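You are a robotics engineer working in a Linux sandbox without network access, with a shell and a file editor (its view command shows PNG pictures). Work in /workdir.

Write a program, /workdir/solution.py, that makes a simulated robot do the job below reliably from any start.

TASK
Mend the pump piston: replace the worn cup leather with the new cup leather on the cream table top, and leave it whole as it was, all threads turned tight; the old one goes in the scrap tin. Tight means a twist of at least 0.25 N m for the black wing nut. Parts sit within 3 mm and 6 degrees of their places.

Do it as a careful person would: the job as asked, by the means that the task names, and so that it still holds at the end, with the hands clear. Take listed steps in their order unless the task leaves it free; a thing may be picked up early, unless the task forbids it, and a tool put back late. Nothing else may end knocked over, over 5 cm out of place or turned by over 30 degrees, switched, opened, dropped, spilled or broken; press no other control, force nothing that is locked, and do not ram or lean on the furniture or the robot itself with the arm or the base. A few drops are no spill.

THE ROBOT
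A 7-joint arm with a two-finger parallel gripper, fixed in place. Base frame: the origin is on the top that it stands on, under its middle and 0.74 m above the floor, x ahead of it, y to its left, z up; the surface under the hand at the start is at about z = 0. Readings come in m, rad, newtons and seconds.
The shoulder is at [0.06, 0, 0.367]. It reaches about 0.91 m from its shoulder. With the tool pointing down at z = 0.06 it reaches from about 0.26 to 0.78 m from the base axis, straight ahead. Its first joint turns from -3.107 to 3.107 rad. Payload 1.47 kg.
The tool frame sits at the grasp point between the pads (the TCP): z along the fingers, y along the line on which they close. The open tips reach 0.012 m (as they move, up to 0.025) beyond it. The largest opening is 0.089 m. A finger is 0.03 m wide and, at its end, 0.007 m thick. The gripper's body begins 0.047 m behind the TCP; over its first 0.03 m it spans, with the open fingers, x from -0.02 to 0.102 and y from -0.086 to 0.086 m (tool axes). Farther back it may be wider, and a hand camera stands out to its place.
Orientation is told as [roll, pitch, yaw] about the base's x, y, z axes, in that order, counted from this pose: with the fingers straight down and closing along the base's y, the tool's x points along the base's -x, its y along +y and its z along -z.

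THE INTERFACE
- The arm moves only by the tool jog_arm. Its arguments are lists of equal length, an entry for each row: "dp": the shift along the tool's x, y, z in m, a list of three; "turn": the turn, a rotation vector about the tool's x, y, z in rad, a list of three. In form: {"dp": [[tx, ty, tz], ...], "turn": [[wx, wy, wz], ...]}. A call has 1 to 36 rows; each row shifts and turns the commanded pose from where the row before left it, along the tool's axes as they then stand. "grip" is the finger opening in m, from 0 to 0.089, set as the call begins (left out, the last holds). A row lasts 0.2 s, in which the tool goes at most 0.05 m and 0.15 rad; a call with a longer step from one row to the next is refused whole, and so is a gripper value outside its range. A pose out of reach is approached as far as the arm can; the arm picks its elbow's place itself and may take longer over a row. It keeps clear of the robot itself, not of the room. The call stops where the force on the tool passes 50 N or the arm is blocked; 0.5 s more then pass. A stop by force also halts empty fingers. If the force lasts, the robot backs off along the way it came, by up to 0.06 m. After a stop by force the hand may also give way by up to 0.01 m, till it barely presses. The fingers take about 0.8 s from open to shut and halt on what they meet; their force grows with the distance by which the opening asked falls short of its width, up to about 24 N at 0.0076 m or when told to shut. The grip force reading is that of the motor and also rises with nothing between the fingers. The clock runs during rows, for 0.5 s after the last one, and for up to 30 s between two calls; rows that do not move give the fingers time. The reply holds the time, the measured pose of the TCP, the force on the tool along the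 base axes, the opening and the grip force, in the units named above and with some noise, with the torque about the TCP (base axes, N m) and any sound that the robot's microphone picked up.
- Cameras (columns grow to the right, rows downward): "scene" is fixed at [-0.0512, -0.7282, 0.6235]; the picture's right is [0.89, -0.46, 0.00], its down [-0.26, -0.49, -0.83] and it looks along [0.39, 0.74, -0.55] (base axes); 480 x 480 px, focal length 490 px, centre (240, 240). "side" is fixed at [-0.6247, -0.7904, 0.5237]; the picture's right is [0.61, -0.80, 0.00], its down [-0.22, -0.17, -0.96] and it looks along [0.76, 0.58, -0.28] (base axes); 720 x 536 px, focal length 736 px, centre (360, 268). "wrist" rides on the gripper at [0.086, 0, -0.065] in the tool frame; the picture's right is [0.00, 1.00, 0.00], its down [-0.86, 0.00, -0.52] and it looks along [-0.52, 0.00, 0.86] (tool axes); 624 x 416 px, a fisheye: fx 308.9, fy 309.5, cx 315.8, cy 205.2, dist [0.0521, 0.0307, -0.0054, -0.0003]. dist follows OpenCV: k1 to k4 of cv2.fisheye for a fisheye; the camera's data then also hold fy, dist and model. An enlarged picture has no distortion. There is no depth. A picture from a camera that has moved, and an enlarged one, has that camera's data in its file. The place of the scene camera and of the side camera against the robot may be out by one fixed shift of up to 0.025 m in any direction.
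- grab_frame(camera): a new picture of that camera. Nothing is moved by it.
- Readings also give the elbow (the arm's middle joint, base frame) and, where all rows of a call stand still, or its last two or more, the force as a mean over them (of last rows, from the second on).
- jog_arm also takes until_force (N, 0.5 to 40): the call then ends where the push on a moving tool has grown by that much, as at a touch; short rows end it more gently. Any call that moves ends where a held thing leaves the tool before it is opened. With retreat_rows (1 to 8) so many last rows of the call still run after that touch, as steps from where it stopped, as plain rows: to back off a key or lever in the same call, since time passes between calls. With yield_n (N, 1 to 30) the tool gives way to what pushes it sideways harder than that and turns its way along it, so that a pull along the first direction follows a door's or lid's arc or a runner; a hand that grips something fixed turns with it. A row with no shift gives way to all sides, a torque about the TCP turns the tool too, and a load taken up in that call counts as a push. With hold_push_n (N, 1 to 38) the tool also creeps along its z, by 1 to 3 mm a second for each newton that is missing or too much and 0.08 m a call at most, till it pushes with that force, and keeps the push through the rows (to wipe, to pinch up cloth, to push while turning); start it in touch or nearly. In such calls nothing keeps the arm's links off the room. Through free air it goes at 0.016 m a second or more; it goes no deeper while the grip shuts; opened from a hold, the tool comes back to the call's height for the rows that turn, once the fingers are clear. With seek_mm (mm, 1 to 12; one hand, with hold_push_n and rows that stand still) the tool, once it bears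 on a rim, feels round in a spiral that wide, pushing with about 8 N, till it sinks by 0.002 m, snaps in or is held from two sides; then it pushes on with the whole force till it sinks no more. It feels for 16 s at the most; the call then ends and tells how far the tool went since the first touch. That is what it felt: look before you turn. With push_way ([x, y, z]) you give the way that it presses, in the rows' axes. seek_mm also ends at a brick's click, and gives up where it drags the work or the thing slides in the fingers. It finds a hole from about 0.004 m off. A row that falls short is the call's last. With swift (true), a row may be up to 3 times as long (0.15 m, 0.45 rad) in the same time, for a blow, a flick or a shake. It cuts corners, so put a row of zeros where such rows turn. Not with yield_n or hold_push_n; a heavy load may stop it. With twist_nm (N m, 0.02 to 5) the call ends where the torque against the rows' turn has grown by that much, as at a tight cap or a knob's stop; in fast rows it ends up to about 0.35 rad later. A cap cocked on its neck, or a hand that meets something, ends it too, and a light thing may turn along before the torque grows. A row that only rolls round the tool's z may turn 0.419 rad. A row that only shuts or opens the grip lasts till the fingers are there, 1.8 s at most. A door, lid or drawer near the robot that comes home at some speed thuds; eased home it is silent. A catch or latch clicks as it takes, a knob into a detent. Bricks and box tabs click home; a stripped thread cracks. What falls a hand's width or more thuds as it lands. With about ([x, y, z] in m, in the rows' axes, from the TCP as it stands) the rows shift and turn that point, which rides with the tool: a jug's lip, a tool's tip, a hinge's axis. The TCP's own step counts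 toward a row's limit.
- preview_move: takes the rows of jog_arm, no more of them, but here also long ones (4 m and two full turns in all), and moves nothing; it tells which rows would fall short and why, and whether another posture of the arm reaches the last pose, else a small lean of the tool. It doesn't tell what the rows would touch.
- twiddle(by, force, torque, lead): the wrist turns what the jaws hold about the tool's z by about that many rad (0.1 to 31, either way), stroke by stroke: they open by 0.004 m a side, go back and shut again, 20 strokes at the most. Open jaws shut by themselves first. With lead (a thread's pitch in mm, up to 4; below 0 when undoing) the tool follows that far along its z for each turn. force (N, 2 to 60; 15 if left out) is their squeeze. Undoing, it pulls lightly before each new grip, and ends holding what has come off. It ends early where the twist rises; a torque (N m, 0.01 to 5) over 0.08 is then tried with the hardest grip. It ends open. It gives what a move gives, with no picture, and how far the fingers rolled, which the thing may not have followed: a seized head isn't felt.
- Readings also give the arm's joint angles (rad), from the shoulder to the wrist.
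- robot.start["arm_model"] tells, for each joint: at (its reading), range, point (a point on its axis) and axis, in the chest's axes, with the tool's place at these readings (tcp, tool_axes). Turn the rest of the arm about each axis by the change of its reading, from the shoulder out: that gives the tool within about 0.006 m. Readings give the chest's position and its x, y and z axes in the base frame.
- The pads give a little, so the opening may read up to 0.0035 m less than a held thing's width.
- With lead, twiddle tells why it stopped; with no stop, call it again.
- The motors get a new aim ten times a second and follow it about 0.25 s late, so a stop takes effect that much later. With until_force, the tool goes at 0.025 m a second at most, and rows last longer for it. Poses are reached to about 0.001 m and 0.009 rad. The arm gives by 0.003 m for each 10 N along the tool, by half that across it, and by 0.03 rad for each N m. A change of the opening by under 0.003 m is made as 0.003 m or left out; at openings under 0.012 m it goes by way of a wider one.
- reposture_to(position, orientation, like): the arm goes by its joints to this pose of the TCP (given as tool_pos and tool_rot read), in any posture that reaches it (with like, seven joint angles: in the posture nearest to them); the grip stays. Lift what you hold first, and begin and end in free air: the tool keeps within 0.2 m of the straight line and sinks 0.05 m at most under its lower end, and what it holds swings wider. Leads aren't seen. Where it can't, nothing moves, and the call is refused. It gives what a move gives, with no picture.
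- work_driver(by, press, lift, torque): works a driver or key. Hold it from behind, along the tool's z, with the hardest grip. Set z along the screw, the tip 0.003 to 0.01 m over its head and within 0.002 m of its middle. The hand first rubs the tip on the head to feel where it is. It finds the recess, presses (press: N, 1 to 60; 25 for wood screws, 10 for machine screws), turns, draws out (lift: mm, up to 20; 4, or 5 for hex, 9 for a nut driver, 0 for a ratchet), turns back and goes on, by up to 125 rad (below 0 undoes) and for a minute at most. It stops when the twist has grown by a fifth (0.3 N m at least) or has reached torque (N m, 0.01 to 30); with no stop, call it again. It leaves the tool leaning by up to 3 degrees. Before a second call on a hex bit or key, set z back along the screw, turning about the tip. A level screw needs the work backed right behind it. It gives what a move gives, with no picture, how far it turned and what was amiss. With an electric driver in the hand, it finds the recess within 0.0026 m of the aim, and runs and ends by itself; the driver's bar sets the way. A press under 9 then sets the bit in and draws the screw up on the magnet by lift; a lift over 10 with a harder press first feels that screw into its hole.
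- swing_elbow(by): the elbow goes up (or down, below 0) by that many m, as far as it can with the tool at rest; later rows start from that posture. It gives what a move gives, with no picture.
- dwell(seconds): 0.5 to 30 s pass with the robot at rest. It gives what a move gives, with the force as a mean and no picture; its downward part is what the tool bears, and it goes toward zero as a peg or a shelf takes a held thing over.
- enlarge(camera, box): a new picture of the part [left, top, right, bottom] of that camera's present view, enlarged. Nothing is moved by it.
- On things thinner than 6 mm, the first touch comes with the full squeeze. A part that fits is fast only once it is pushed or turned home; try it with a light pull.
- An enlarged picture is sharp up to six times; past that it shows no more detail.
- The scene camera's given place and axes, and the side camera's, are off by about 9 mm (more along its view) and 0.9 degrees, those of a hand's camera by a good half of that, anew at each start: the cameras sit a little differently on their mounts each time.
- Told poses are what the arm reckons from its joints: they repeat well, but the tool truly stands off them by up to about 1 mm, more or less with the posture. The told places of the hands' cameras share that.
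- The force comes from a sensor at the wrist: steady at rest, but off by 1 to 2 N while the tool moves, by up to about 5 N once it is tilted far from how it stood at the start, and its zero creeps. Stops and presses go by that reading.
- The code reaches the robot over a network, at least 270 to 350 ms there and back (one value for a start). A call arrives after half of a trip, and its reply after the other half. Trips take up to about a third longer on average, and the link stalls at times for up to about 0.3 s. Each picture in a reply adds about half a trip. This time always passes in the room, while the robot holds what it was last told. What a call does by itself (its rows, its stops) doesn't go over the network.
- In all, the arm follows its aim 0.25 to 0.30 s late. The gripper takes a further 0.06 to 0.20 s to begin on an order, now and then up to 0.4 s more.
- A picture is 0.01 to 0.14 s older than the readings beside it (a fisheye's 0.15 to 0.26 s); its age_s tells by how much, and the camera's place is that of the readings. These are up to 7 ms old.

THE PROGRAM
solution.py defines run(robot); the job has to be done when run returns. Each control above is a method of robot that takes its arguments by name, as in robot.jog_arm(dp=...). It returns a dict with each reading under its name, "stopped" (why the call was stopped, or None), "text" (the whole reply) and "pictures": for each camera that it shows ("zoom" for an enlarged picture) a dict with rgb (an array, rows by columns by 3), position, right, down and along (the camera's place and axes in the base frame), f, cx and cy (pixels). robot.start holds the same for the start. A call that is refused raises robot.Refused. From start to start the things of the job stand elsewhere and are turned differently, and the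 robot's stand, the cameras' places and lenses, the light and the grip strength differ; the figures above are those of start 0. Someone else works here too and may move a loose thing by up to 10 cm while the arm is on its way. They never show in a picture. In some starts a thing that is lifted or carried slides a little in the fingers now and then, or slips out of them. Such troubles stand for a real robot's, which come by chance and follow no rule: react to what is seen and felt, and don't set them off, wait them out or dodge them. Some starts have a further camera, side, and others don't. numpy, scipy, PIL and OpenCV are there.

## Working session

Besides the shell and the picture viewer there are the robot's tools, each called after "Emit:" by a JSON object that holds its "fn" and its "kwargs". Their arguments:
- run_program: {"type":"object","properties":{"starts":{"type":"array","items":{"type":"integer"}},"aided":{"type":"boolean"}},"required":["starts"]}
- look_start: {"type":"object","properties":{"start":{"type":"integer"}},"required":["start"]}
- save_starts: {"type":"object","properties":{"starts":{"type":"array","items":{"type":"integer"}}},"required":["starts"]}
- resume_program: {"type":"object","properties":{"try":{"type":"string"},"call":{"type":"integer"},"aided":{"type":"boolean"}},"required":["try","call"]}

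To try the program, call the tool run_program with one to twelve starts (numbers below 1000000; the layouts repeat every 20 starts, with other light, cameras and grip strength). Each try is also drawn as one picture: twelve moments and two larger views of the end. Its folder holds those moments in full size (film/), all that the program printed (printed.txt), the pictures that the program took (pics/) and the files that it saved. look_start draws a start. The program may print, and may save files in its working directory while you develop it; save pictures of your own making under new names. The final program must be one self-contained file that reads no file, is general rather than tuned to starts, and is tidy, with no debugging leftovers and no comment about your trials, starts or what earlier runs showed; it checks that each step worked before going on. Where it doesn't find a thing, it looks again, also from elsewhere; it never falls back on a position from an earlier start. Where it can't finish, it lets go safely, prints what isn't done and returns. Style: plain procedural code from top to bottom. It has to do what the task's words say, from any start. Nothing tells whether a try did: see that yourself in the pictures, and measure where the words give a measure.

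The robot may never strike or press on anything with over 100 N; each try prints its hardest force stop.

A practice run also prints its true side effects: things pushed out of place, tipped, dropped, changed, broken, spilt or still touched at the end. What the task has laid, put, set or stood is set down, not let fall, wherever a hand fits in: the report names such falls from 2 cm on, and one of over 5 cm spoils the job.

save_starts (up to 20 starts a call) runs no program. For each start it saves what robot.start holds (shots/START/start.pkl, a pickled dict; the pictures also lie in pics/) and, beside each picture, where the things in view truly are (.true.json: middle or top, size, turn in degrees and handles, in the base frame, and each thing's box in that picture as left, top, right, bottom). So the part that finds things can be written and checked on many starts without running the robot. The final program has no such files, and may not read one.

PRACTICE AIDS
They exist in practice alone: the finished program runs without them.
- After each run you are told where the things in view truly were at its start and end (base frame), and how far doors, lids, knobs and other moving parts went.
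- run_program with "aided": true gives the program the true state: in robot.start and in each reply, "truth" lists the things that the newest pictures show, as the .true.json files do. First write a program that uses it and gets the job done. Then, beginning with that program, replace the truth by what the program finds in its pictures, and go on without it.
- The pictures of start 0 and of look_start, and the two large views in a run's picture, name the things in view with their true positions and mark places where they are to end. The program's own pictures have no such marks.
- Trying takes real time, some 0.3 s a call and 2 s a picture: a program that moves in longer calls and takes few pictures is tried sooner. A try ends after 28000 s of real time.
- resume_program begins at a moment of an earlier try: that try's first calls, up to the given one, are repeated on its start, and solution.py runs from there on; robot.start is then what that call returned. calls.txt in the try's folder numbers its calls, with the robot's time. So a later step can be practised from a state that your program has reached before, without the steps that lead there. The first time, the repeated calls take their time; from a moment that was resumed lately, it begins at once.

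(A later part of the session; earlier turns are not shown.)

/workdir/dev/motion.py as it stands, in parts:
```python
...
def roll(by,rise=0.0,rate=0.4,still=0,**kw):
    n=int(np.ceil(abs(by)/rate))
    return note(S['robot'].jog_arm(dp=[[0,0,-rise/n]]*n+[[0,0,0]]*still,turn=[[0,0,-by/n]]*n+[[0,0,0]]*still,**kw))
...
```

View /tmp/a.png

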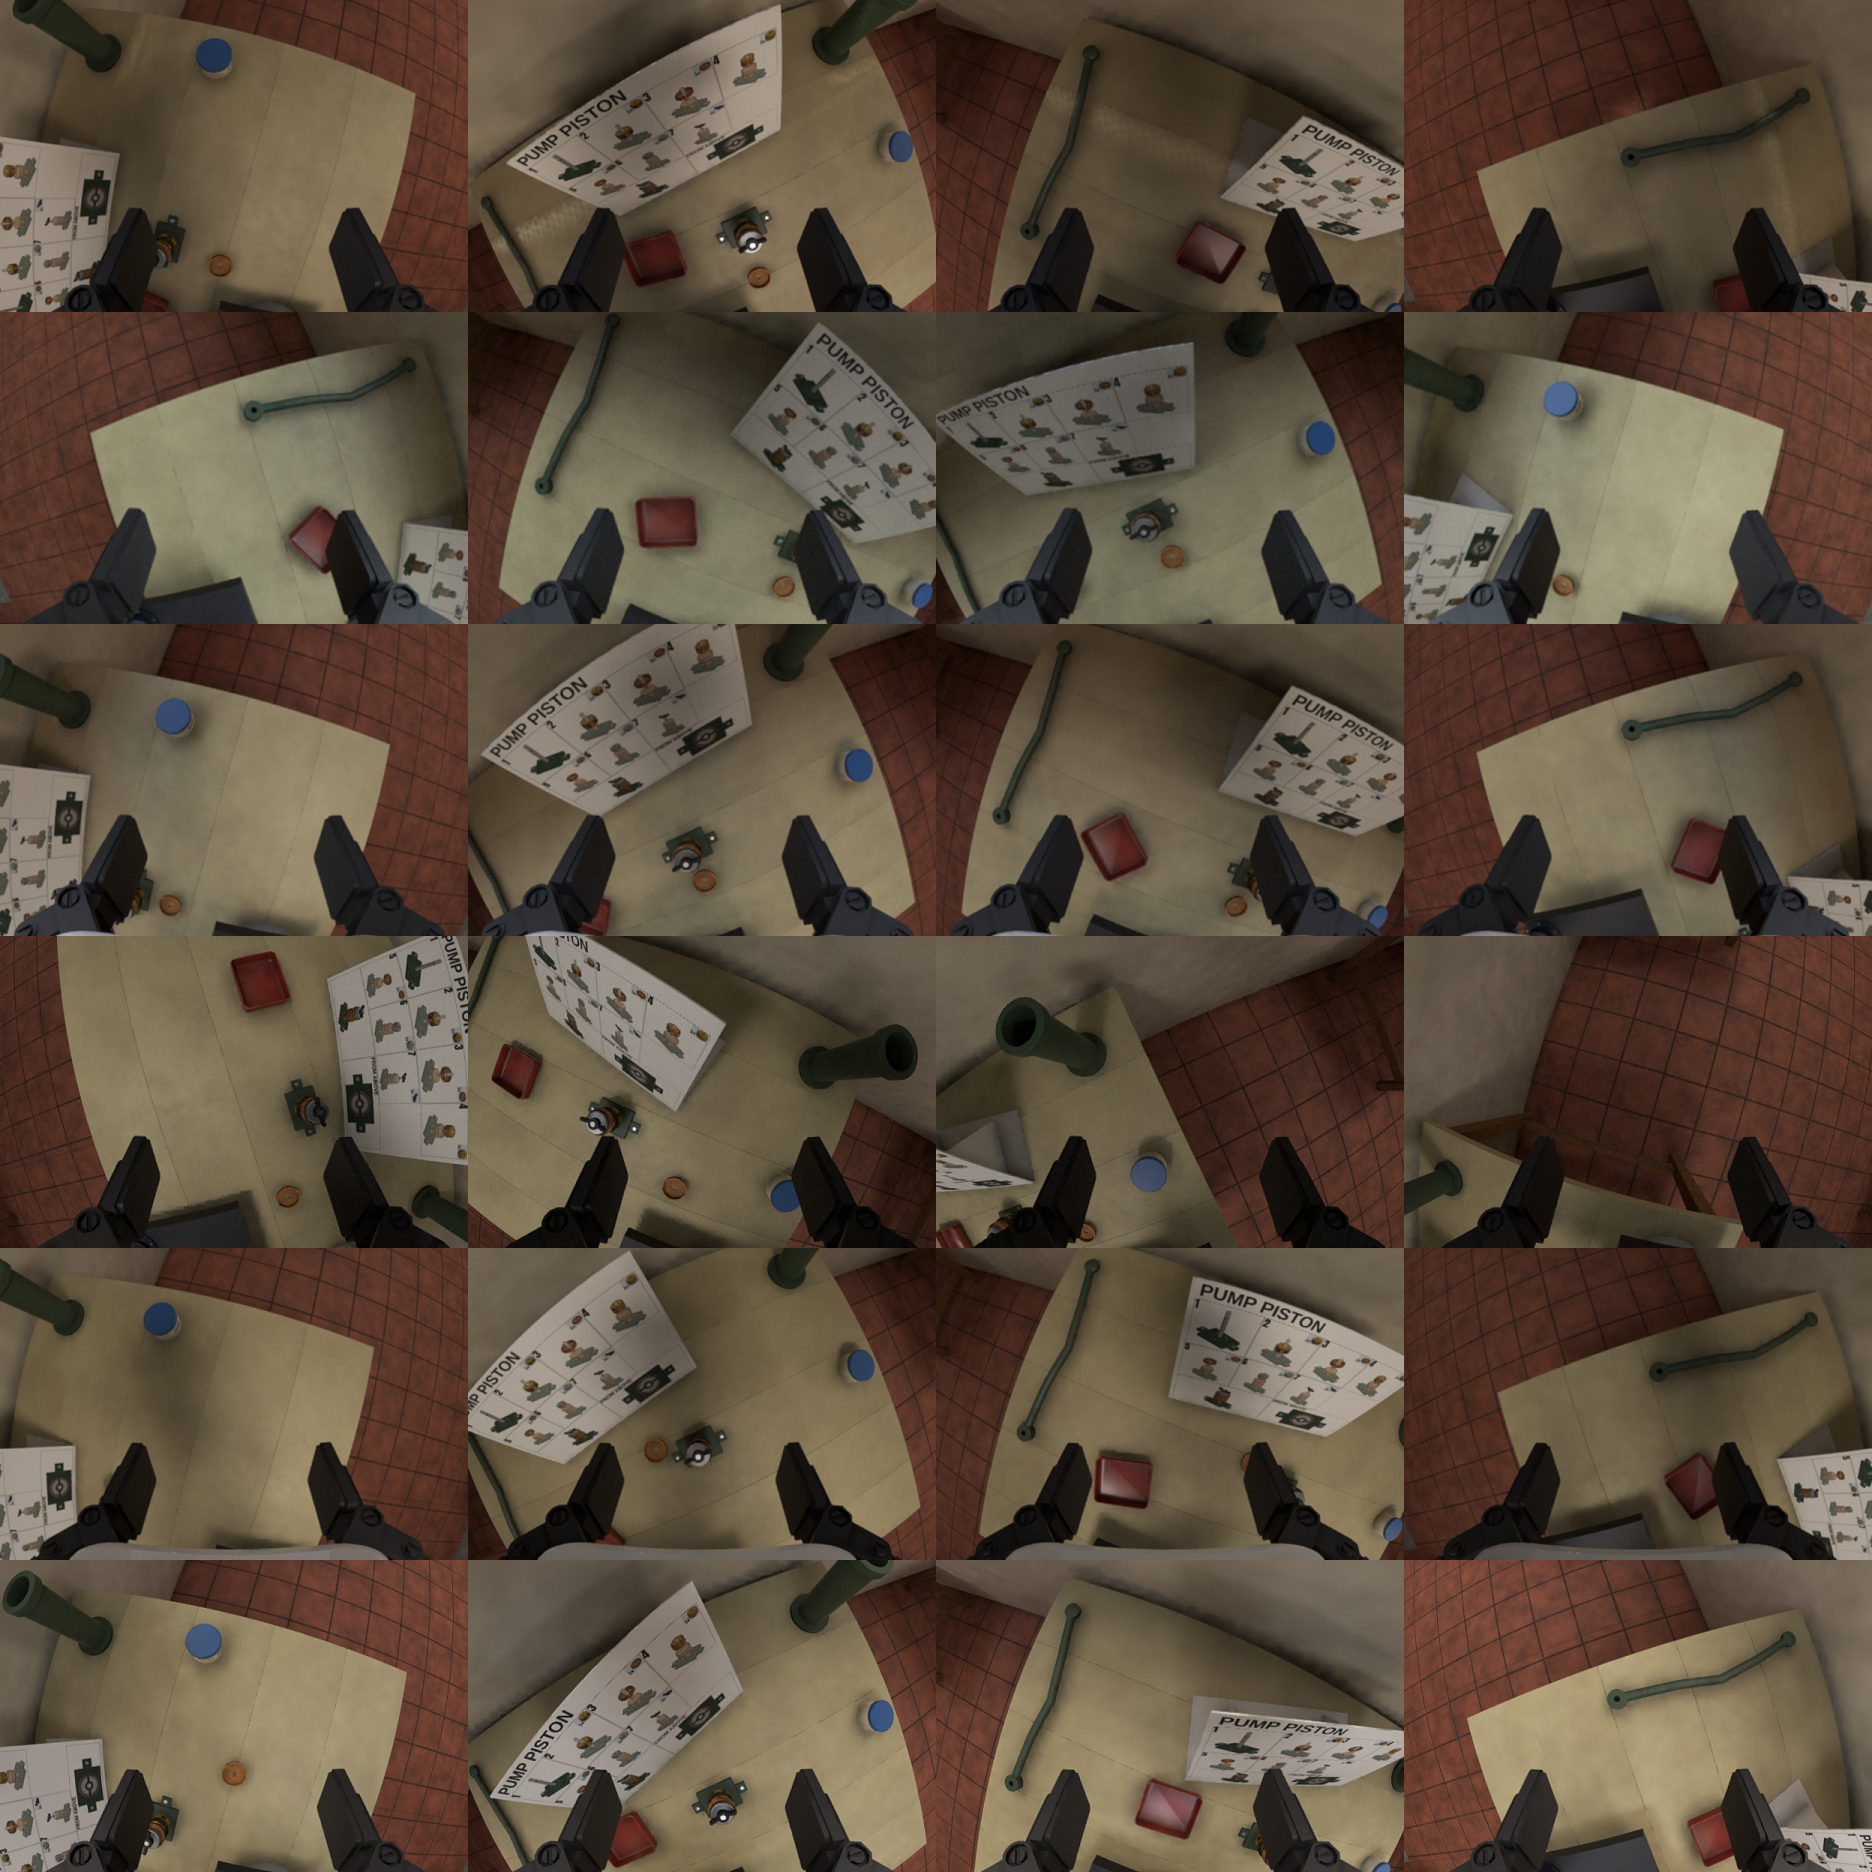

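```bash
cd /workdir && python3 - <<'E'
import pickle,glob,cv2,numpy as np
rows=[]
def fit(im,S=234):
    h,w=im.shape[:2]; k=S/max(h,w); o=np.zeros((S,S,3),np.uint8); im=cv2.resize(im,None,fx=k,fy=k,interpolation=cv2.INTER_AREA); o[:im.shape[0],:im.shape[1]]=im; return o
for s in [41,43,44,45,46,48,49,50]:
    fs=sorted(glob.glob(f'runs/011_start{s}/snap_*.pkl'))[4:]
    fs=[f for f in fs if 'raw' not in f]
    rows.append(np.hstack([fit(pickle.load(open(f,'rb'))['pic']['rgb']) for f in fs]))
cv2.imwrite('/tmp/a.png',np.vstack(rows)[:,:,::-1])
import json
for s in range(20):
    T={}
    for f in glob.glob(f'shots/{s}/pics/*.true.json'):
        j=json.load(open(f))
        j=j if isinstance(j,list) else j.get('things',j)
        for t in j:
            c=t.get('centre',t.get('top'))
            if c is None: continue
            if t['name']=='cup leather' and c[2]>0.02: continue
            T[t['name']]=c
    def pol(n):
        if n not in T: return '   -   '
        c=T[n]; return 'r%.2f a%5.2f'%(np.hypot(c[0]-0.06,c[1]),np.arctan2(c[1],c[0]-0.06))
    print(s,'piston',pol('valve cage'),'| leather',pol('cup leather'),'| tin',pol('scrap tin'),'| leaflet',pol('pump piston leaflet'))
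E
```

```text
0 piston r0.38 a-0.73 | leather r0.24 a-0.82 | tin r0.18 a 0.11 | leaflet r0.56 a-0.47
1 piston r0.30 a-0.72 | leather r0.20 a-1.08 | tin r0.25 a 0.08 | leaflet r0.51 a-0.31
2 piston r0.29 a-1.31 | leather r0.21 a-0.61 | tin r0.27 a 0.20 | leaflet r0.51 a-1.06
3 piston r0.34 a-0.29 | leather r0.25 a-0.45 | tin r0.35 a 0.66 | leaflet r0.55 a-0.12
4 piston r0.30 a-0.34 | leather r0.21 a-0.46 | tin r0.33 a 0.79 | leaflet r0.56 a-0.24
5 piston r0.45 a 0.90 | leather r0.24 a 0.70 | tin r0.71 a 1.18 | leaflet r0.64 a 0.69
6 piston r0.36 a-0.43 | leather r0.37 a-0.15 | tin r0.30 a 0.79 | leaflet    -   
7 piston r0.45 a 0.90 | leather r0.38 a 0.72 | tin r0.64 a 1.31 | leaflet    -   
8 piston r0.27 a-0.58 | leather r0.33 a-1.29 | tin r0.25 a 0.43 | leaflet r0.46 a-0.16
9 piston r0.50 a 0.01 | leather r0.43 a-0.23 | tin r0.69 a 0.38 | leaflet    -   
10 piston r0.52 a-0.85 | leather r0.44 a-0.99 | tin r0.63 a-0.43 | leaflet    -   
11 piston r0.46 a-1.02 | leather r0.37 a-1.52 | tin r0.62 a-0.48 | leaflet    -   
12 piston r0.46 a-1.02 | leather r0.56 a-1.02 | tin r0.64 a-0.59 | leaflet    -   
13 piston r0.52 a-0.85 | leather r0.44 a-1.37 | tin r0.68 a-0.40 | leaflet    -   
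14 piston r0.57 a-0.14 | leather r0.76 a-0.15 | tin r0.31 a 0.55 | leaflet r0.62 a 0.34
15 piston r0.41 a-0.65 | leather r0.33 a-1.25 | tin r0.29 a 0.07 | leaflet    -   
16 piston r0.46 a-1.02 | leather r0.39 a-1.34 | tin r0.67 a-0.55 | leaflet r0.67 a-1.10
17 piston r0.34 a-0.29 | leather r0.41 a-0.25 | tin r0.26 a 0.63 | leaflet r0.56 a 0.12
18 piston r0.45 a-0.86 | leather r0.20 a-0.51 | tin r0.67 a-0.40 | leaflet    -   
19 piston r0.34 a-0.83 | leather r0.47 a-1.18 | tin r0.18 a 0.50 | leaflet r0.52 a-0.49
```

View /tmp/a.png

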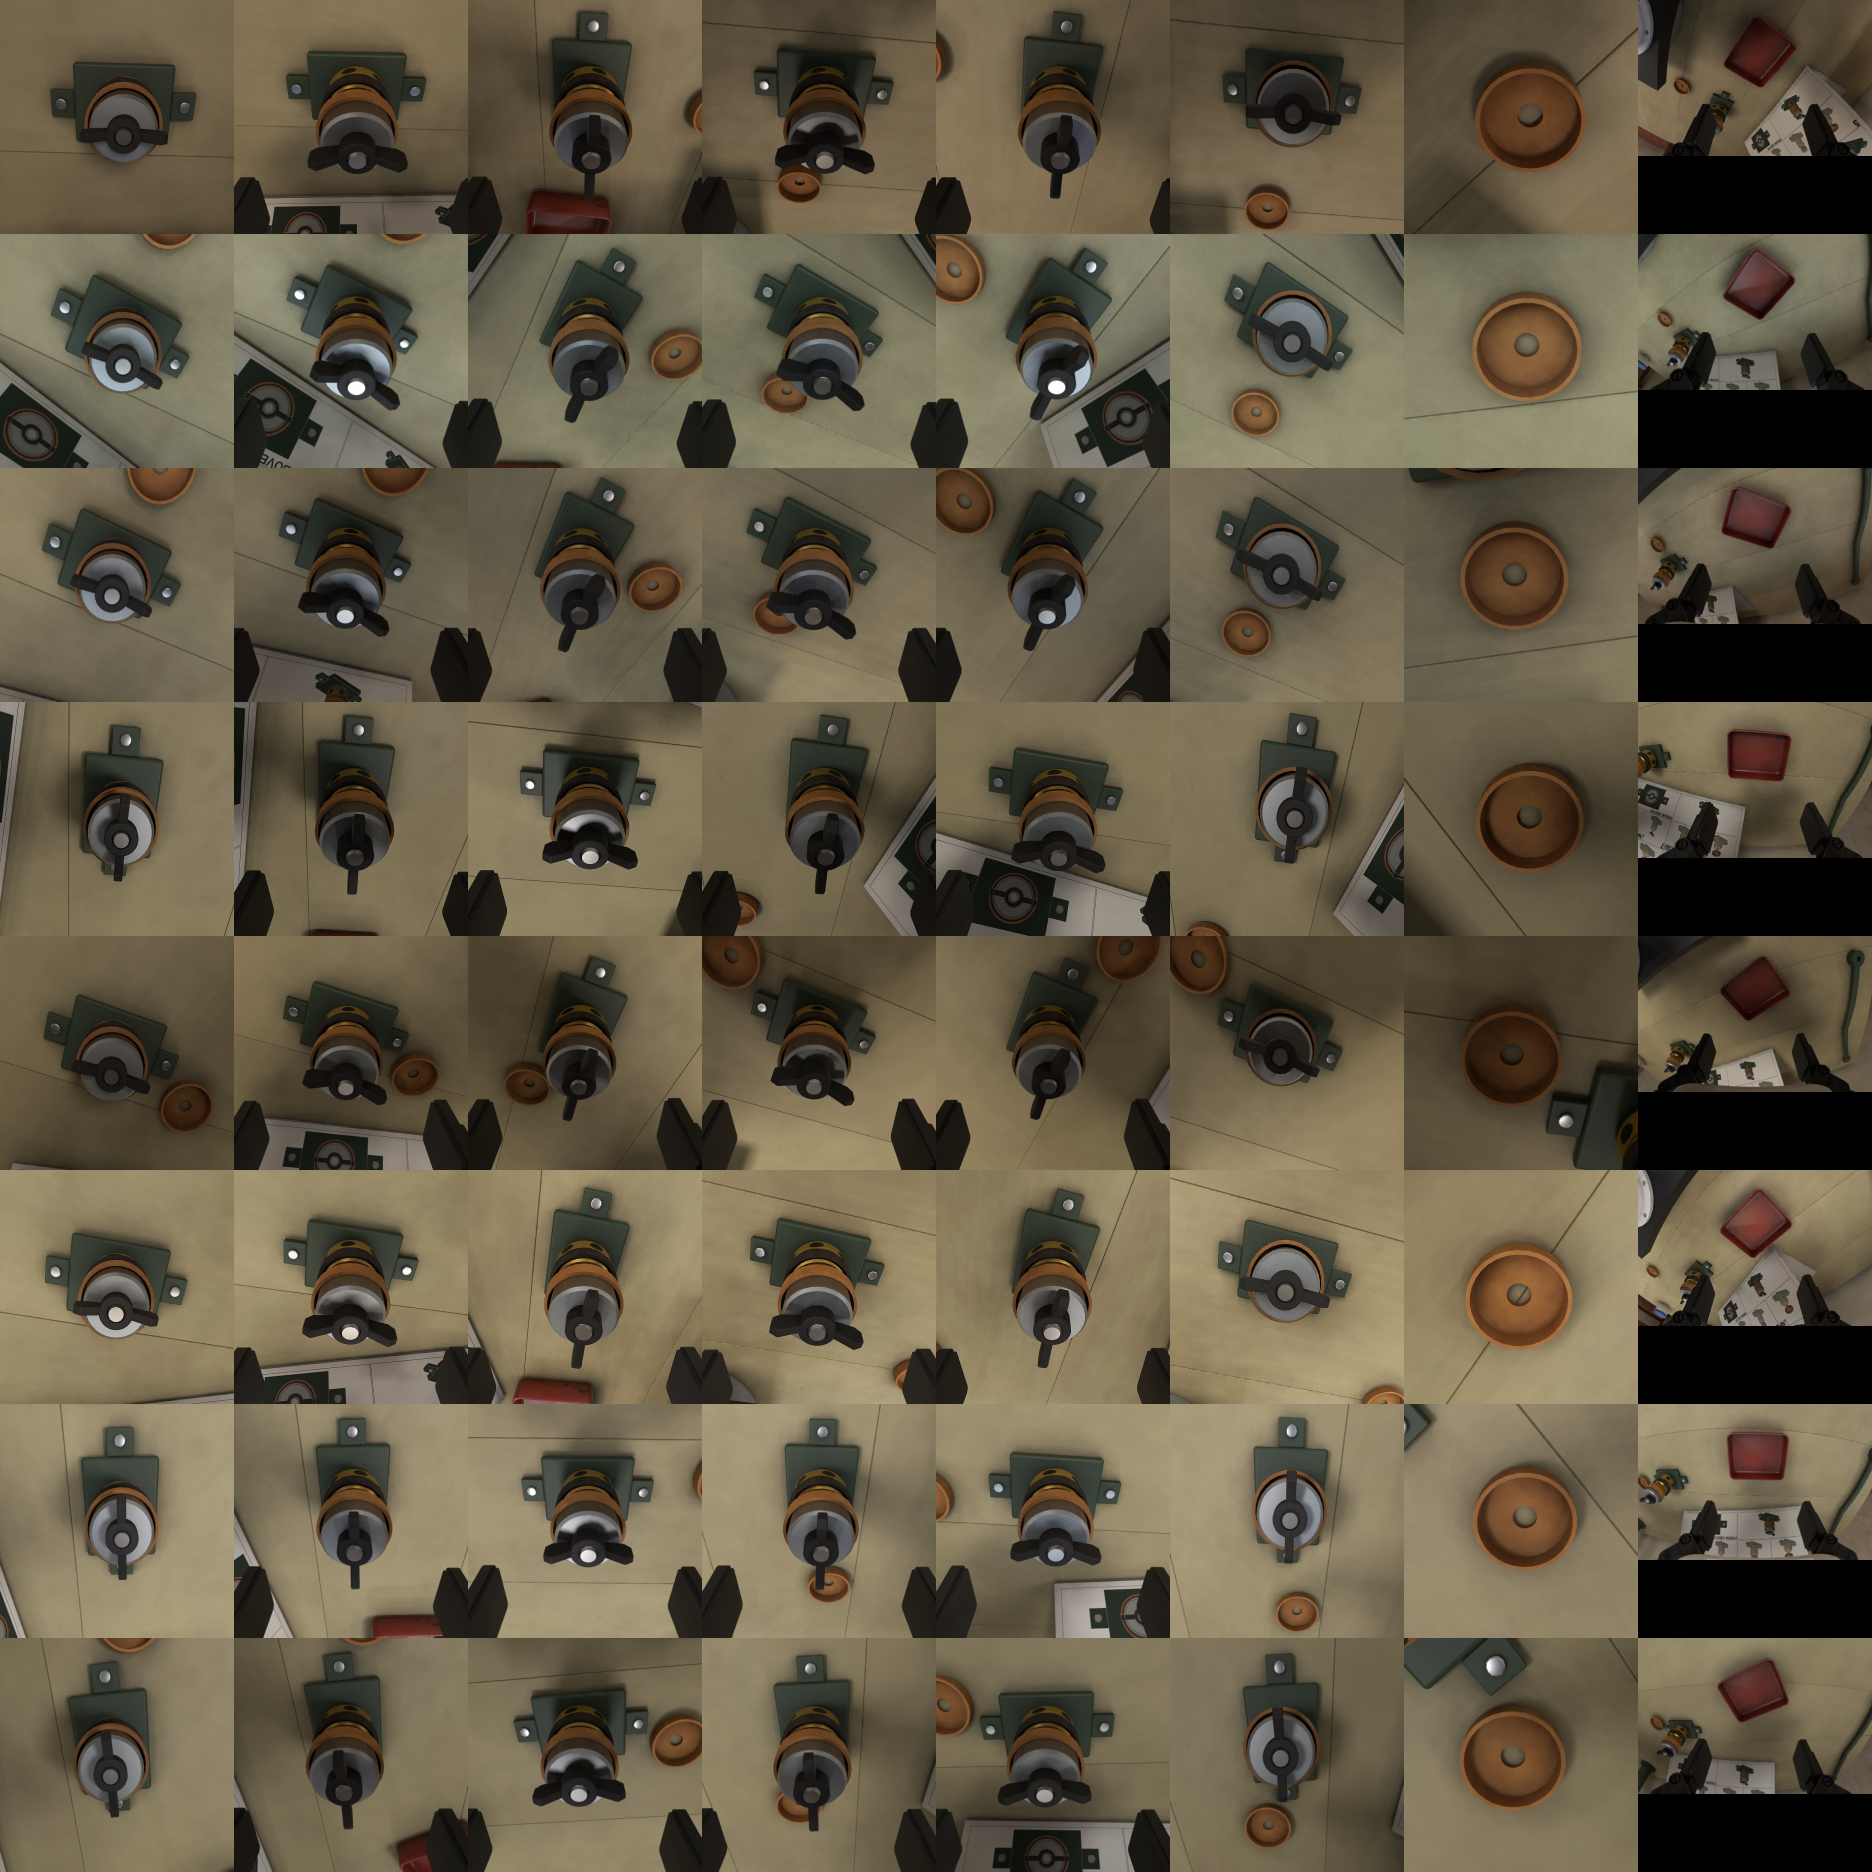

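```bash
cd /workdir && mkdir -p dev && cat > dev/data.py <<'E'
import pickle,glob,numpy as np,cv2
def load(folder,tag=''):
    return [pickle.load(open(f,'rb')) for f in sorted(glob.glob(f'{folder}/snap_*{tag}.pkl'))]
def things(snaps):
    T={}
    for s in snaps:
        for t in s['truth'] or []:
            c=t.get('centre',t.get('top'))
            if c is None: continue
            n=t['name']
            if n=='cup leather' and c[2]<0.02: n='new'
            T.setdefault(n,dict(t,c=np.array(c)))
    return T
def fit(im,S=234):
    h,w=im.shape[:2]; k=S/max(h,w); o=np.zeros((S,S,3),np.uint8); im=cv2.resize(im,None,fx=k,fy=k,interpolation=cv2.INTER_AREA); o[:im.shape[0],:im.shape[1]]=im; return o
def sheet(ims,cols,out='/tmp/a.png'):
    ims=[np.dstack([i]*3) if i.ndim==2 else i for i in ims]
    h=max(i.shape[0] for i in ims);w=max(i.shape[1] for i in ims)
    M=np.zeros((h*((len(ims)+cols-1)//cols),w*cols,3),np.uint8)
    for k,i in enumerate(ims): M[k//cols*h:k//cols*h+i.shape[0],k%cols*w:k%cols*w+i.shape[1]]=i
    cv2.imwrite(out,M[:,:,::-1])
R11=sorted(glob.glob('/workdir/runs/011_start*'))
E
python3 - <<'E'
import sys; sys.path.insert(0,'dev')
from data import *
def proj(p,P):
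    A=np.array([p['right'],p['down'],p['along']]).T; Q=(np.array(P,float)-p['position'])@A
    r=np.hypot(Q[...,0],Q[...,1]); t=np.arctan2(r,Q[...,2]); k=p['dist']; d=t*(1+k[0]*t**2+k[1]*t**4+k[2]*t**6+k[3]*t**8)/r
    return np.stack([p['cx']+p['f']*Q[...,0]*d,p['cy']+p['fy']*Q[...,1]*d],-1)
ims=[]
for f in R11:
    sn=load(f,'survey'); T=things(sn); out=[]
    for s in sn:
        p=s['pic']; L=np.log(cv2.GaussianBlur(p['rgb'].astype(np.float32),(0,0),1.0)+3)
        u=L[...,0]-L[...,1]; v=L[...,1]-L[...,2]
        m=(u>-0.1)&(u<0.25)&(v>0.18)&(v<0.6)&(L[...,1]>3.6)
        out.append('%.2f %.2f %3d'%(np.median(u[m]),np.median(v[m]),np.exp(np.median(L[...,1][m]))))
        if s is sn[1]:
            u0,v0=np.median(u[m]),np.median(v[m])
            ims+= [cv2.resize(x,(468,312),interpolation=cv2.INTER_AREA) for x in (p['rgb'],np.clip(128+(u-u0)*500,0,255).astype(np.uint8),np.clip(128+(v-v0)*500,0,255).astype(np.uint8))]
    print(f[-2:],p['f'],' | '.join(out))
sheet(ims[:18]+ims[21:27],6)
E
```

```text
41 308.9 0.14 0.29  91 | 0.14 0.27  95 | 0.15 0.28  70 | 0.14 0.28  74
43 308.9 0.03 0.22 130 | 0.04 0.23 103 | 0.04 0.23  94 | 0.03 0.22 146
44 308.9 0.09 0.24 114 | 0.11 0.24  96 | 0.12 0.24  83 | 0.09 0.23  98
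45 308.9 0.10 0.28 111 | 0.10 0.28  93 | 0.11 0.27  85 | 0.12 0.22  76
46 308.9 0.12 0.30  98 | 0.12 0.30  95 | 0.13 0.30  95 | 0.13 0.30  81
48 308.9 0.10 0.28 128 | 0.10 0.28 121 | 0.11 0.28 114 | 0.11 0.28 139
49 308.9 0.08 0.23 145 | 0.08 0.23 147 | 0.09 0.24 116 | 0.10 0.23 102
50 308.9 0.09 0.26  98 | 0.09 0.26 122 | 0.08 0.26 129 | 0.08 0.26 143
52 308.9 0.07 0.27  95 | 0.07 0.27 105 | 0.06 0.27 107 | 0.06 0.27 128
54 308.9 0.09 0.28 109 | 0.09 0.27 104 | 0.09 0.26  88 | 0.10 0.26  77
57 308.9 0.06 0.19 121 | 0.08 0.19  98 | 0.07 0.19 106 | 0.05 0.19 110
59 308.9 0.08 0.26 112 | 0.08 0.26 103 | 0.08 0.26  86 | 0.08 0.26  87
```

View /tmp/a.png

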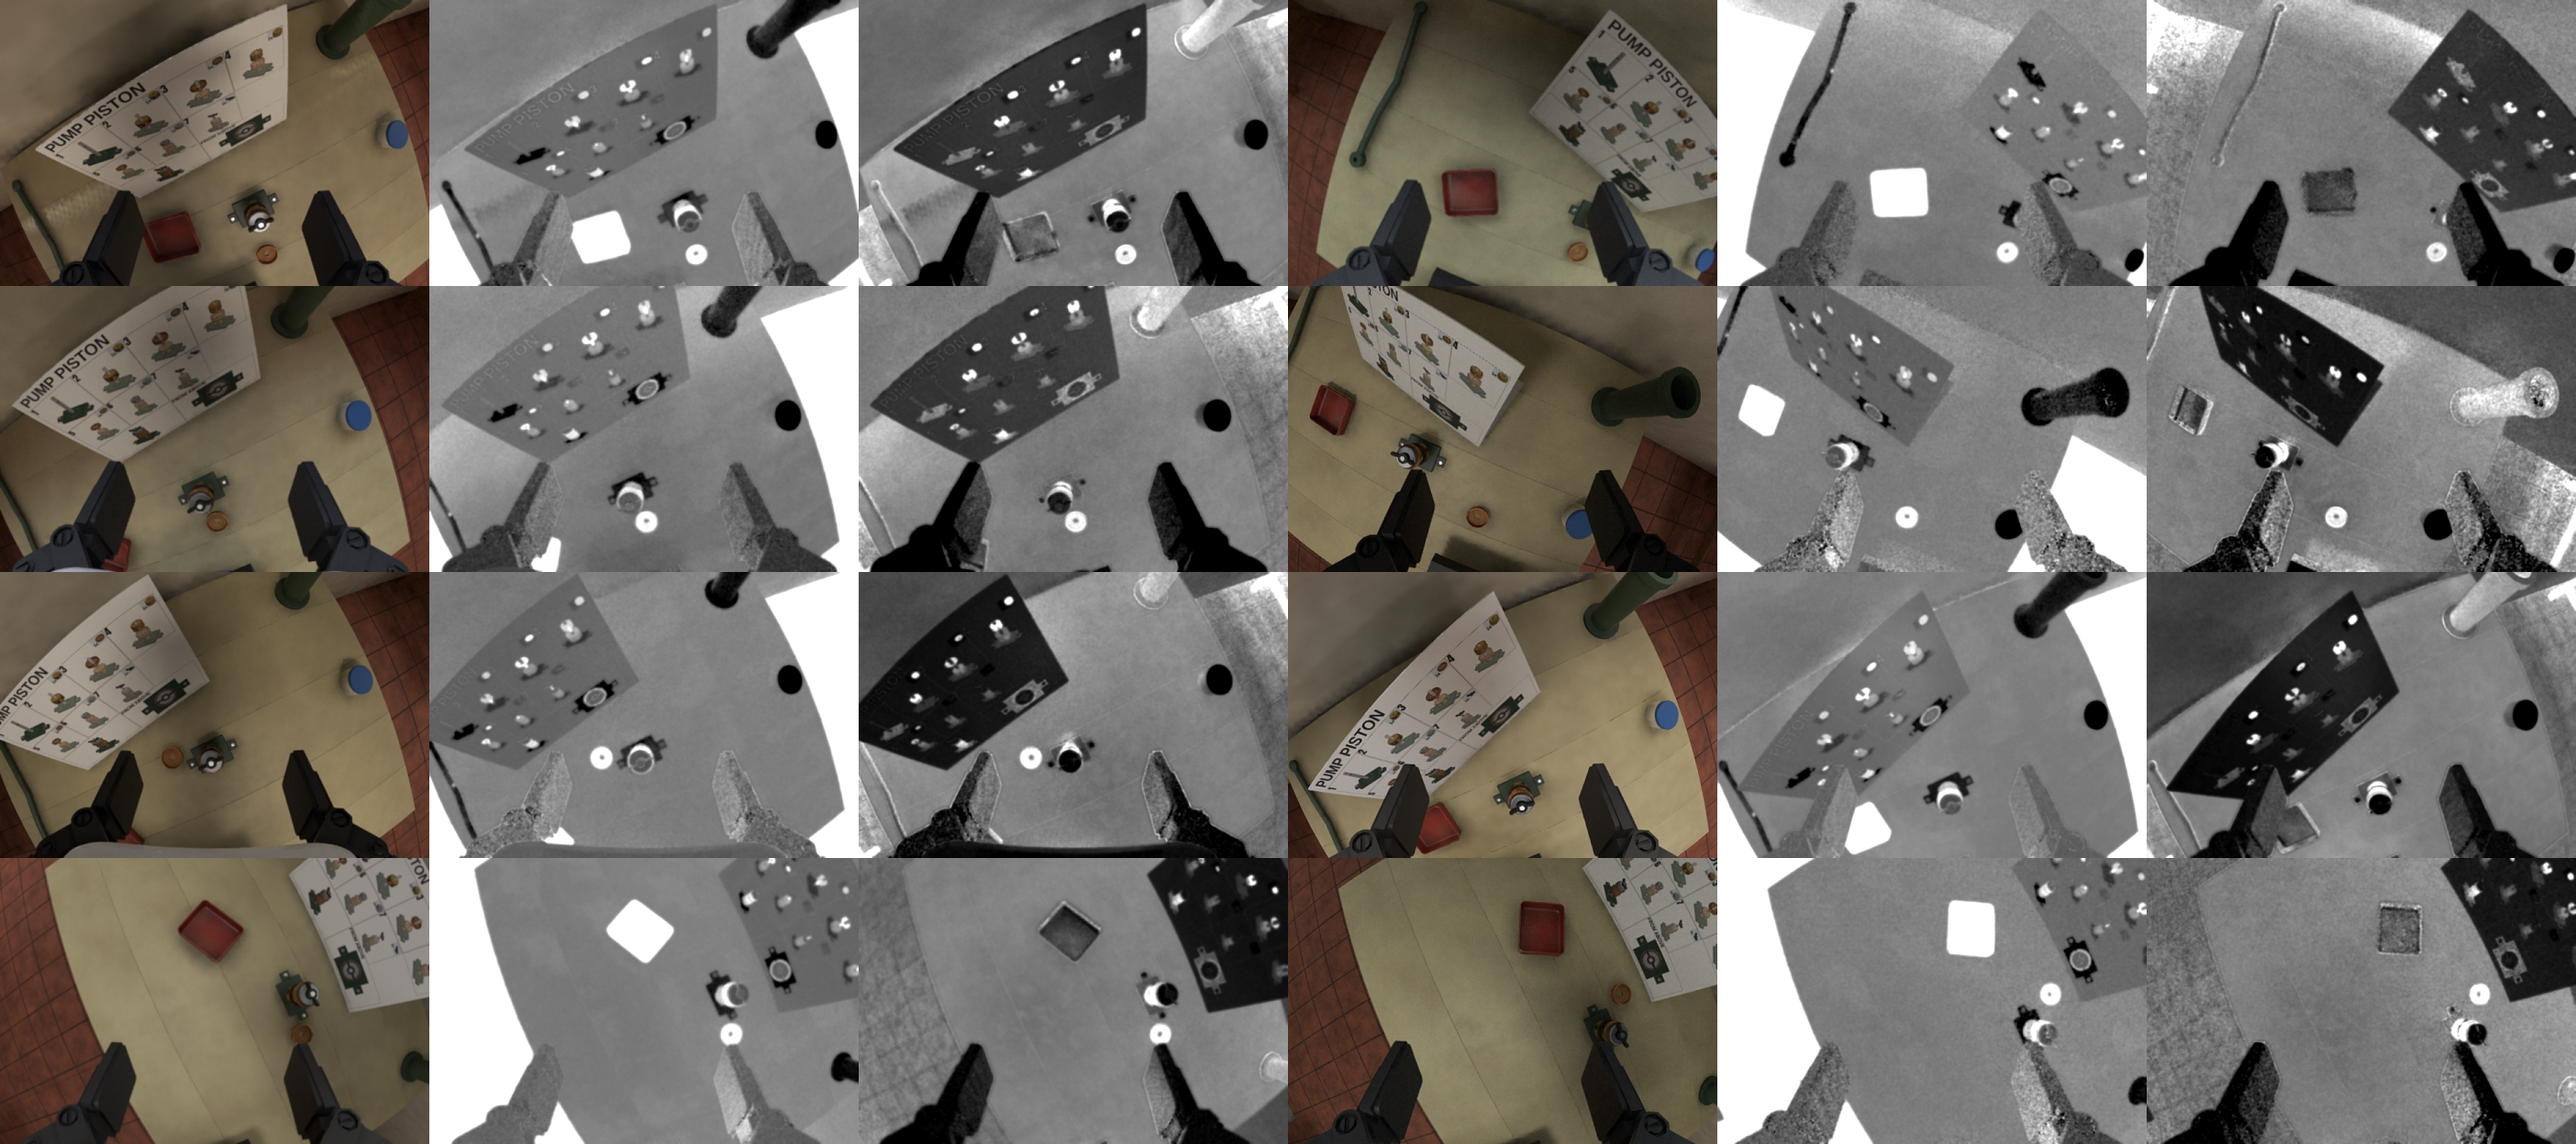

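```bash
cd /workdir && python3 - <<'E'
import sys; sys.path.insert(0,'dev')
from data import *
sn=load('runs/011_start49','calib')
ims=[np.clip((s['pic']['rgb']/255.)**0.7*255,0,255).astype(np.uint8) for s in sn]
sheet([cv2.resize(i[20:560,80:540],None,fx=1.4,fy=1.4,interpolation=cv2.INTER_CUBIC) for i in ims],3)
print([ (s['pic']['f'],s['pic']['rgb'].shape) for s in sn])
import glob
print(sorted({(round(pickle.load(open(f,'rb'))['pictures']['wrist']['f'],1)) for f in glob.glob('shots/*/start.pkl')}))
E
ls runs/007_start0 runs/008_start0
```

```text
[(824.0, (624, 624, 3)), (591.8, (624, 624, 3)), (595.1, (624, 624, 3)), (592.3, (624, 624, 3)), (594.6, (624, 624, 3)), (620.2, (624, 624, 3))]
[308.9]
runs/007_start0:
calls.txt
film
film.png
pics
printed.txt
snap_001_nut_held.pkl
snap_002_stack_iron.pkl
snap_003_held_iron.pkl
snap_004_table_iron.pkl
snap_005_stack_cup.pkl
snap_006_held_cup.pkl
snap_007_table_cup.pkl
snap_008_stack_brass.pkl
snap_009_held_brass.pkl
snap_010_table_brass.pkl
snap_011_stack_worn.pkl
snap_012_held_worn.pkl
snap_013_table_worn.pkl
snap_014_rod.pkl
solution.py

runs/008_start0:
calls.txt
film
film.png
pics
printed.txt
snap_001_held_cup.pkl
snap_002_held_brass.pkl
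snap_003_held_cup.pkl
snap_004_held_iron.pkl
snap_005_nut_table.pkl
solution.py
```

View /tmp/a.png

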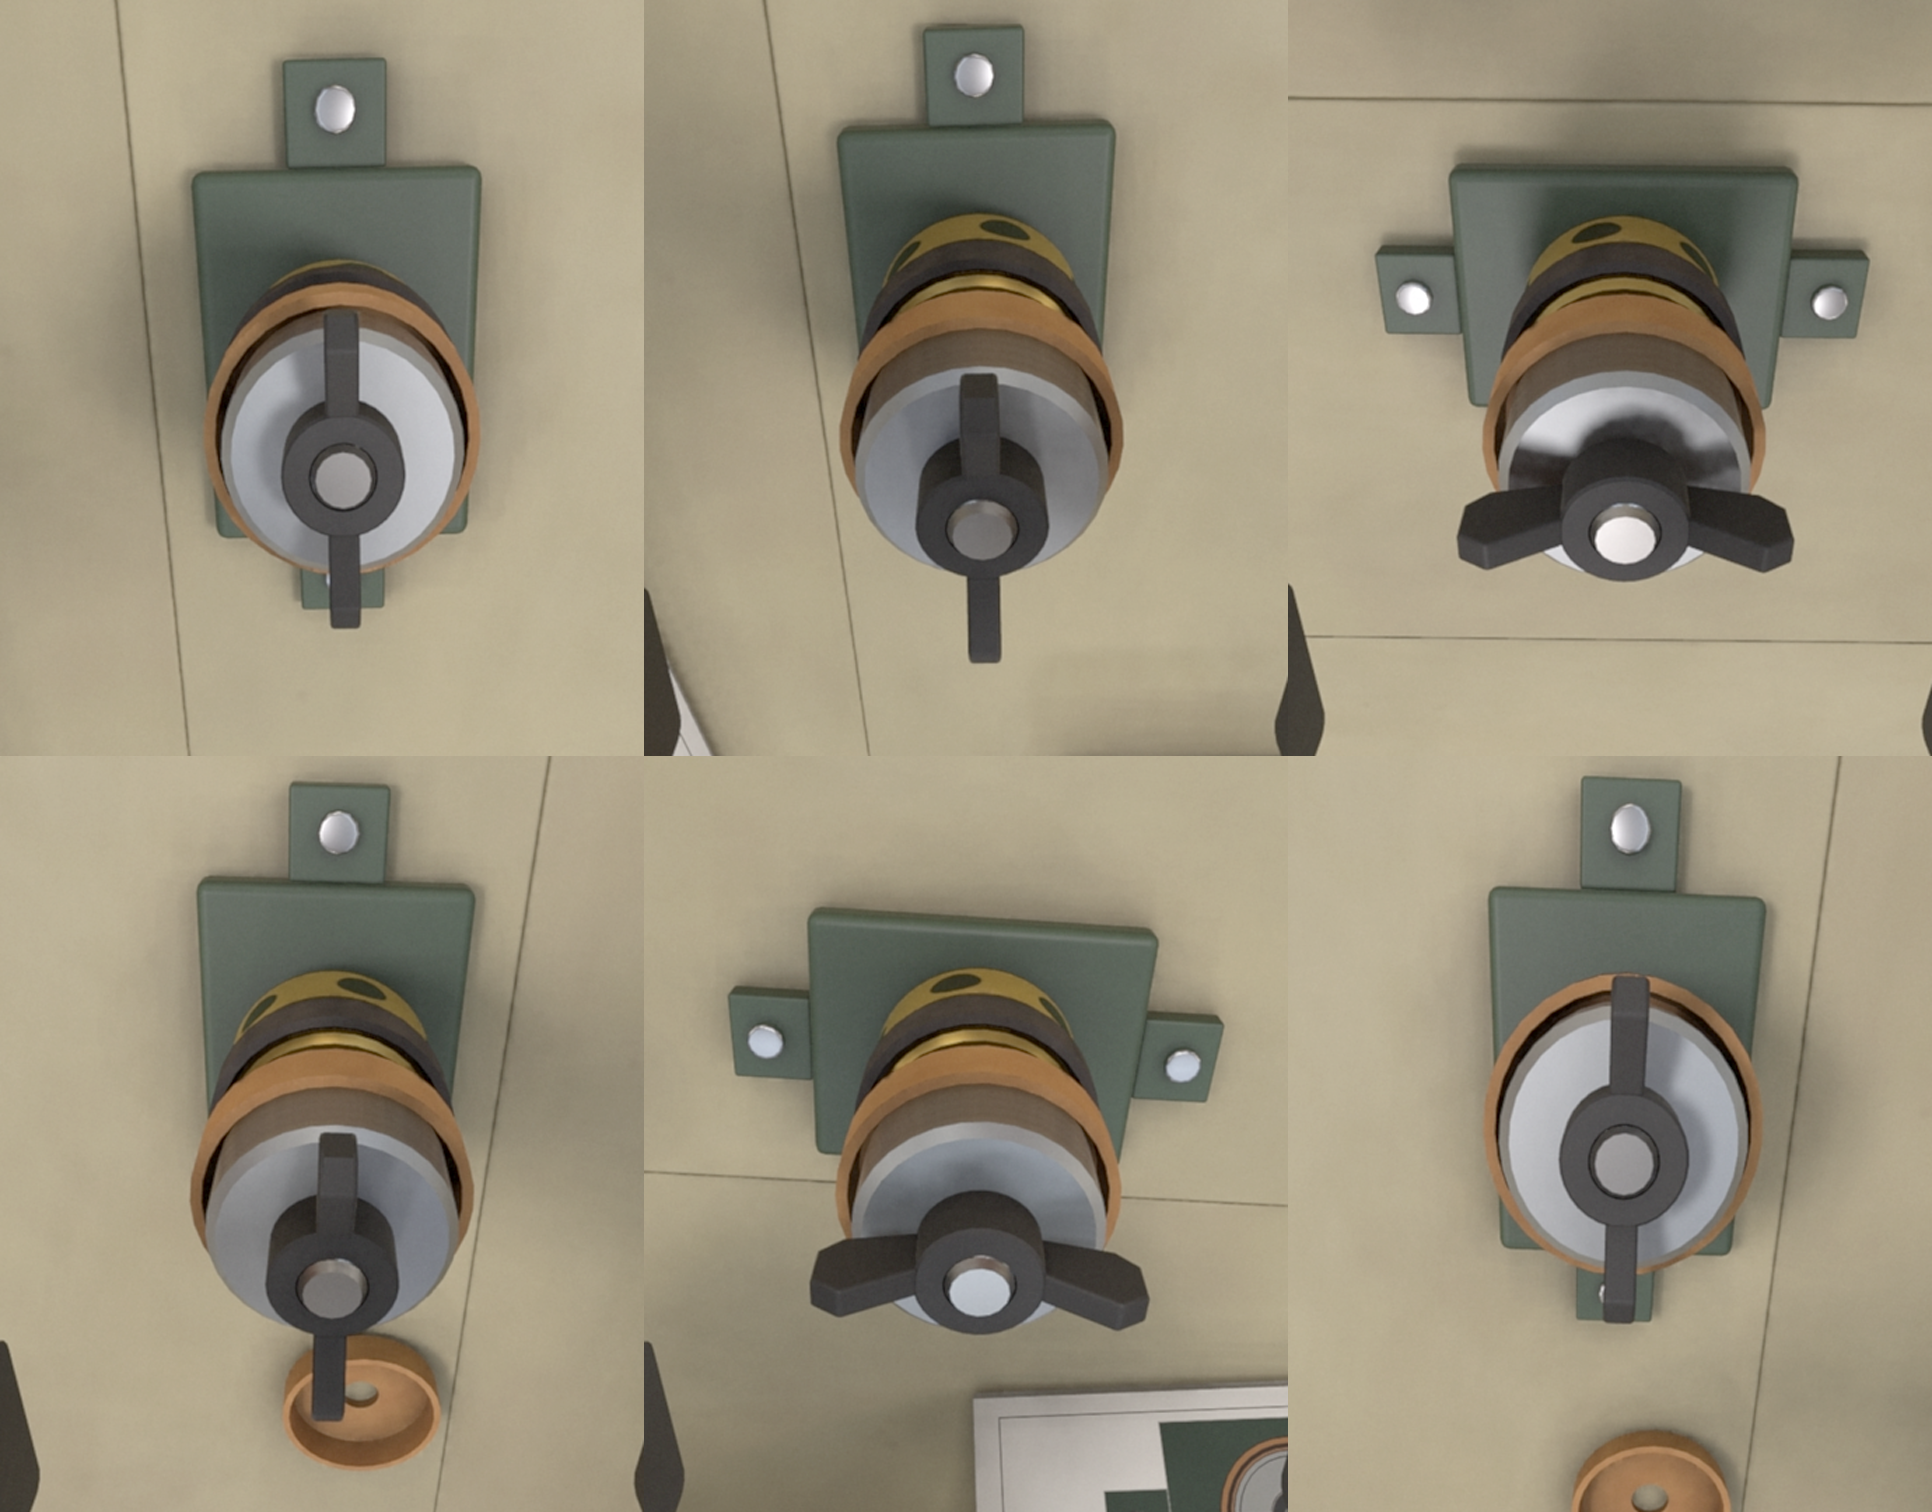

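```bash
cd /workdir && cat > dev/vis.py <<'E'
import cv2, numpy as np
from scipy.optimize import minimize, least_squares
from scipy.spatial.transform import Rotation
from types import SimpleNamespace
st = SimpleNamespace(mount=np.zeros(6))

def turn_z(a): return Rotation.from_euler('z', a).as_matrix()

def camera(pic, mount=None):
    mount = st.mount if mount is None else mount
    axes = np.array([pic['right'], pic['down'], pic['along']]).T
    return pic['position'] + axes @ mount[:3], axes @ Rotation.from_rotvec(mount[3:]).as_matrix()

def project(pic, points):
    eye, axes = camera(pic)
    x, y, z = np.moveaxis((points - eye) @ axes, -1, 0)
    if 'dist' in pic:
        side = np.hypot(x, y) + 1e-9
        angle = np.minimum(np.arctan2(side, z), 1.5)
        scale = angle * np.polyval([*pic['dist'][::-1], 1], angle ** 2) / side
    else:
        scale = 1 / np.maximum(z, 1e-3)
    return np.stack([pic['cx'] + pic['f'] * x * scale, pic['cy'] + pic.get('fy', pic['f']) * y * scale], -1)

def sample(image, pixels):
    flat = pixels.reshape(-1, pixels.shape[-2], 2).astype(np.float32)
    return cv2.remap(image, flat, None, cv2.INTER_LINEAR).reshape(pixels.shape[:-1] + image.shape[2:])

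def turned(*rings):
    a = np.linspace(0, 2 * np.pi, 48, endpoint=False)
    return np.vstack([np.c_[r * np.cos(a), r * np.sin(a), np.full_like(a, z)] for r, z in rings])

def wing(side, prof=None, t=0.0026):
    prof = prof or [(0.011, 0.002), (0.026, 0.008), (0.028, 0.016), (0.023, 0.020), (0.011, 0.011)]
    return np.array([(side * x, y, z) for x, z in prof for y in (-t, t)])

def lifted(shape, z): return [s + [0, 0, z] for s in shape]

def outline(pic, solids, step=0.0015):
    """Points and picture normals of the visible outlines of convex solids, given front to back."""
    points, normals, hulls = [], [], []
    for solid in solids:
        pixels = project(pic, solid).astype(np.float32)
        ring = cv2.convexHull(pixels, returnPoints=False)[:, 0]
        a, b = ring, np.roll(ring, -1)
        length = np.r_[0, np.cumsum(np.linalg.norm(solid[b] - solid[a], axis=1))]
        along = np.arange(0, length[-1], step)
        k = np.searchsorted(length, along, 'right') - 1
        share = ((along - length[k]) / np.diff(length)[k])[:, None]
        spots = solid[a[k]] * (1 - share) + solid[b[k]] * share
        seen = np.array([all(cv2.pointPolygonTest(h, (u, v), True) < -1.5 for h in hulls) for u, v in project(pic, spots)])
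        way = (pixels[b[k]] - pixels[a[k]]) @ [1, 1j]
        points.append(spots[seen]); normals.append((1j * way / np.abs(way))[seen] ** 2)
        hulls.append(pixels[ring])
    normals = np.concatenate(normals)
    return np.vstack(points), np.c_[normals.real, normals.imag]

def edges(pic, soft=0.035):
    log = cv2.GaussianBlur(np.log(pic['rgb'].astype(np.float32) + 12), (0, 0), 1.3)
    dy, dx = np.gradient(log, axis=(0, 1))
    power = (dx * dx + dy * dy).sum(2) + soft ** 2
    return np.dstack([(dx * dx - dy * dy).sum(2) / power, 2 * (dx * dy).sum(2) / power])

def fit(pic, shape, guess, reach, depth=0.0, yaws=(0.0,)):
    """Best place and yaw of a shape near a guess, with the share of its outline that shows."""
    sharp = edges(pic)
    per_m = pic['f'] / np.linalg.norm(guess - pic['position'])
    soft = cv2.GaussianBlur(sharp, (0, 0), 0.0007 * per_m)
    def agreement(field, points, normals):
        return (sample(field, project(pic, points)) * normals).sum(-1).mean(-1)
    def placed(place, yaw):
        return outline(pic, [s @ turn_z(yaw).T + place for s in shape])
    grid = np.arange(-reach, reach + 1e-6, 0.0015)
    ray = (guess - pic['position']) / (guess - pic['position'])[2]
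    shifts = np.array([[x, y, 0] + z * ray for x in grid for y in grid for z in np.arange(-depth, depth + 1e-6, 0.005)])
    best = (-1,)
    for yaw in yaws:
        points, normals = placed(guess, yaw)
        scores = agreement(soft, points[::2] + shifts[:, None], normals[::2])
        if scores.max() > best[0]:
            best = scores.max(), guess + shifts[scores.argmax()], yaw
    _, place, yaw = best
    free = np.diag([0.001, 0.001, 0.002, 0.04])[[True, True, depth > 0, len(yaws) > 1]]
    for field in (soft, sharp):
        points, normals = placed(place, yaw)
        def cost(x):
            d = x @ free
            return -agreement(field, (points - place) @ turn_z(d[3]).T + place + d[:3], normals)
        n = len(free)
        found = minimize(cost, np.zeros(n), method='Nelder-Mead', options=dict(initial_simplex=np.vstack([np.zeros(n), np.eye(n) * 0.7]), xatol=0.03, fatol=1e-3))
        d = found.x @ free
        place, yaw = place + d[:3], yaw + d[3]
    return place, yaw, -found.fun

def draw(pic, shape, place, yaw, k=1.0):
    im = np.clip((pic['rgb'] / 255.) ** 0.7 * 255, 0, 255).astype(np.uint8)
    im = cv2.resize(im, None, fx=k, fy=k, interpolation=cv2.INTER_CUBIC)
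    for u, v in project(pic, outline(pic, [s @ turn_z(yaw).T + place for s in shape])[0]):
        cv2.circle(im, (int(((u + .5) * k - .5) * 16), int(((v + .5) * k - .5) * 16)), 16, (0, 255, 255), -1, cv2.LINE_AA, 4)
    return im
E
cat > /tmp/t1.py <<'E'
import sys,time; sys.path.insert(0,'/workdir/dev')
from data import *; from vis import *
NUT=[wing(1),wing(-1),turned((0.0115,0),(0.0115,0.012))]
P=[turned((0.0057,0.112))]+lifted(NUT,0.098)+[turned((0.021,0.098)),turned((0.023,0.096)),turned((0.028,0.085),(0.028,0.073)),turned((0.028,0.055),(0.028,0.043)),turned((0.026,0.04),(0.026,0.016))]
sn=load('runs/011_start49','calib'); T=things(sn); c=T['valve cage']['c']*[1,1,0]; y=np.radians(T['valve cage']['yaw'])
ims=[]
for s in sn:
    t=time.time(); p,yw,sc=fit(s['pic'],P,c,0.012,0.01,[y-0.05,y+0.05]); print(np.round((p-c)*1000,2),np.degrees(yw-y),sc,time.time()-t)
    ims.append(draw(s['pic'],P,p,yw,2)[250:1050,300:950])
sheet(ims,3)
E
python3 /tmp/t1.py
```

```text
[-1.54  2.26 -6.43] -0.19945106984058394 0.8212975348781225 0.1656181812286377
[-1.16  2.19 -7.39] -0.16570903750830104 0.8137609739323083 0.11504888534545898
[-2.71 -0.28 -7.67] -0.1900816816294859 0.761872736382126 0.1083521842956543
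[-0.28 -1.99 -7.53] -0.4722062504751862 0.8076275163732509 0.11965632438659668
[ 1.52  0.6  -7.87] 0.25639049644281564 0.7718760207377638 0.12967753410339355
[ 0.3  -2.36 -6.67] -0.20992694929381978 0.7889618489189406 0.10971856117248535
```

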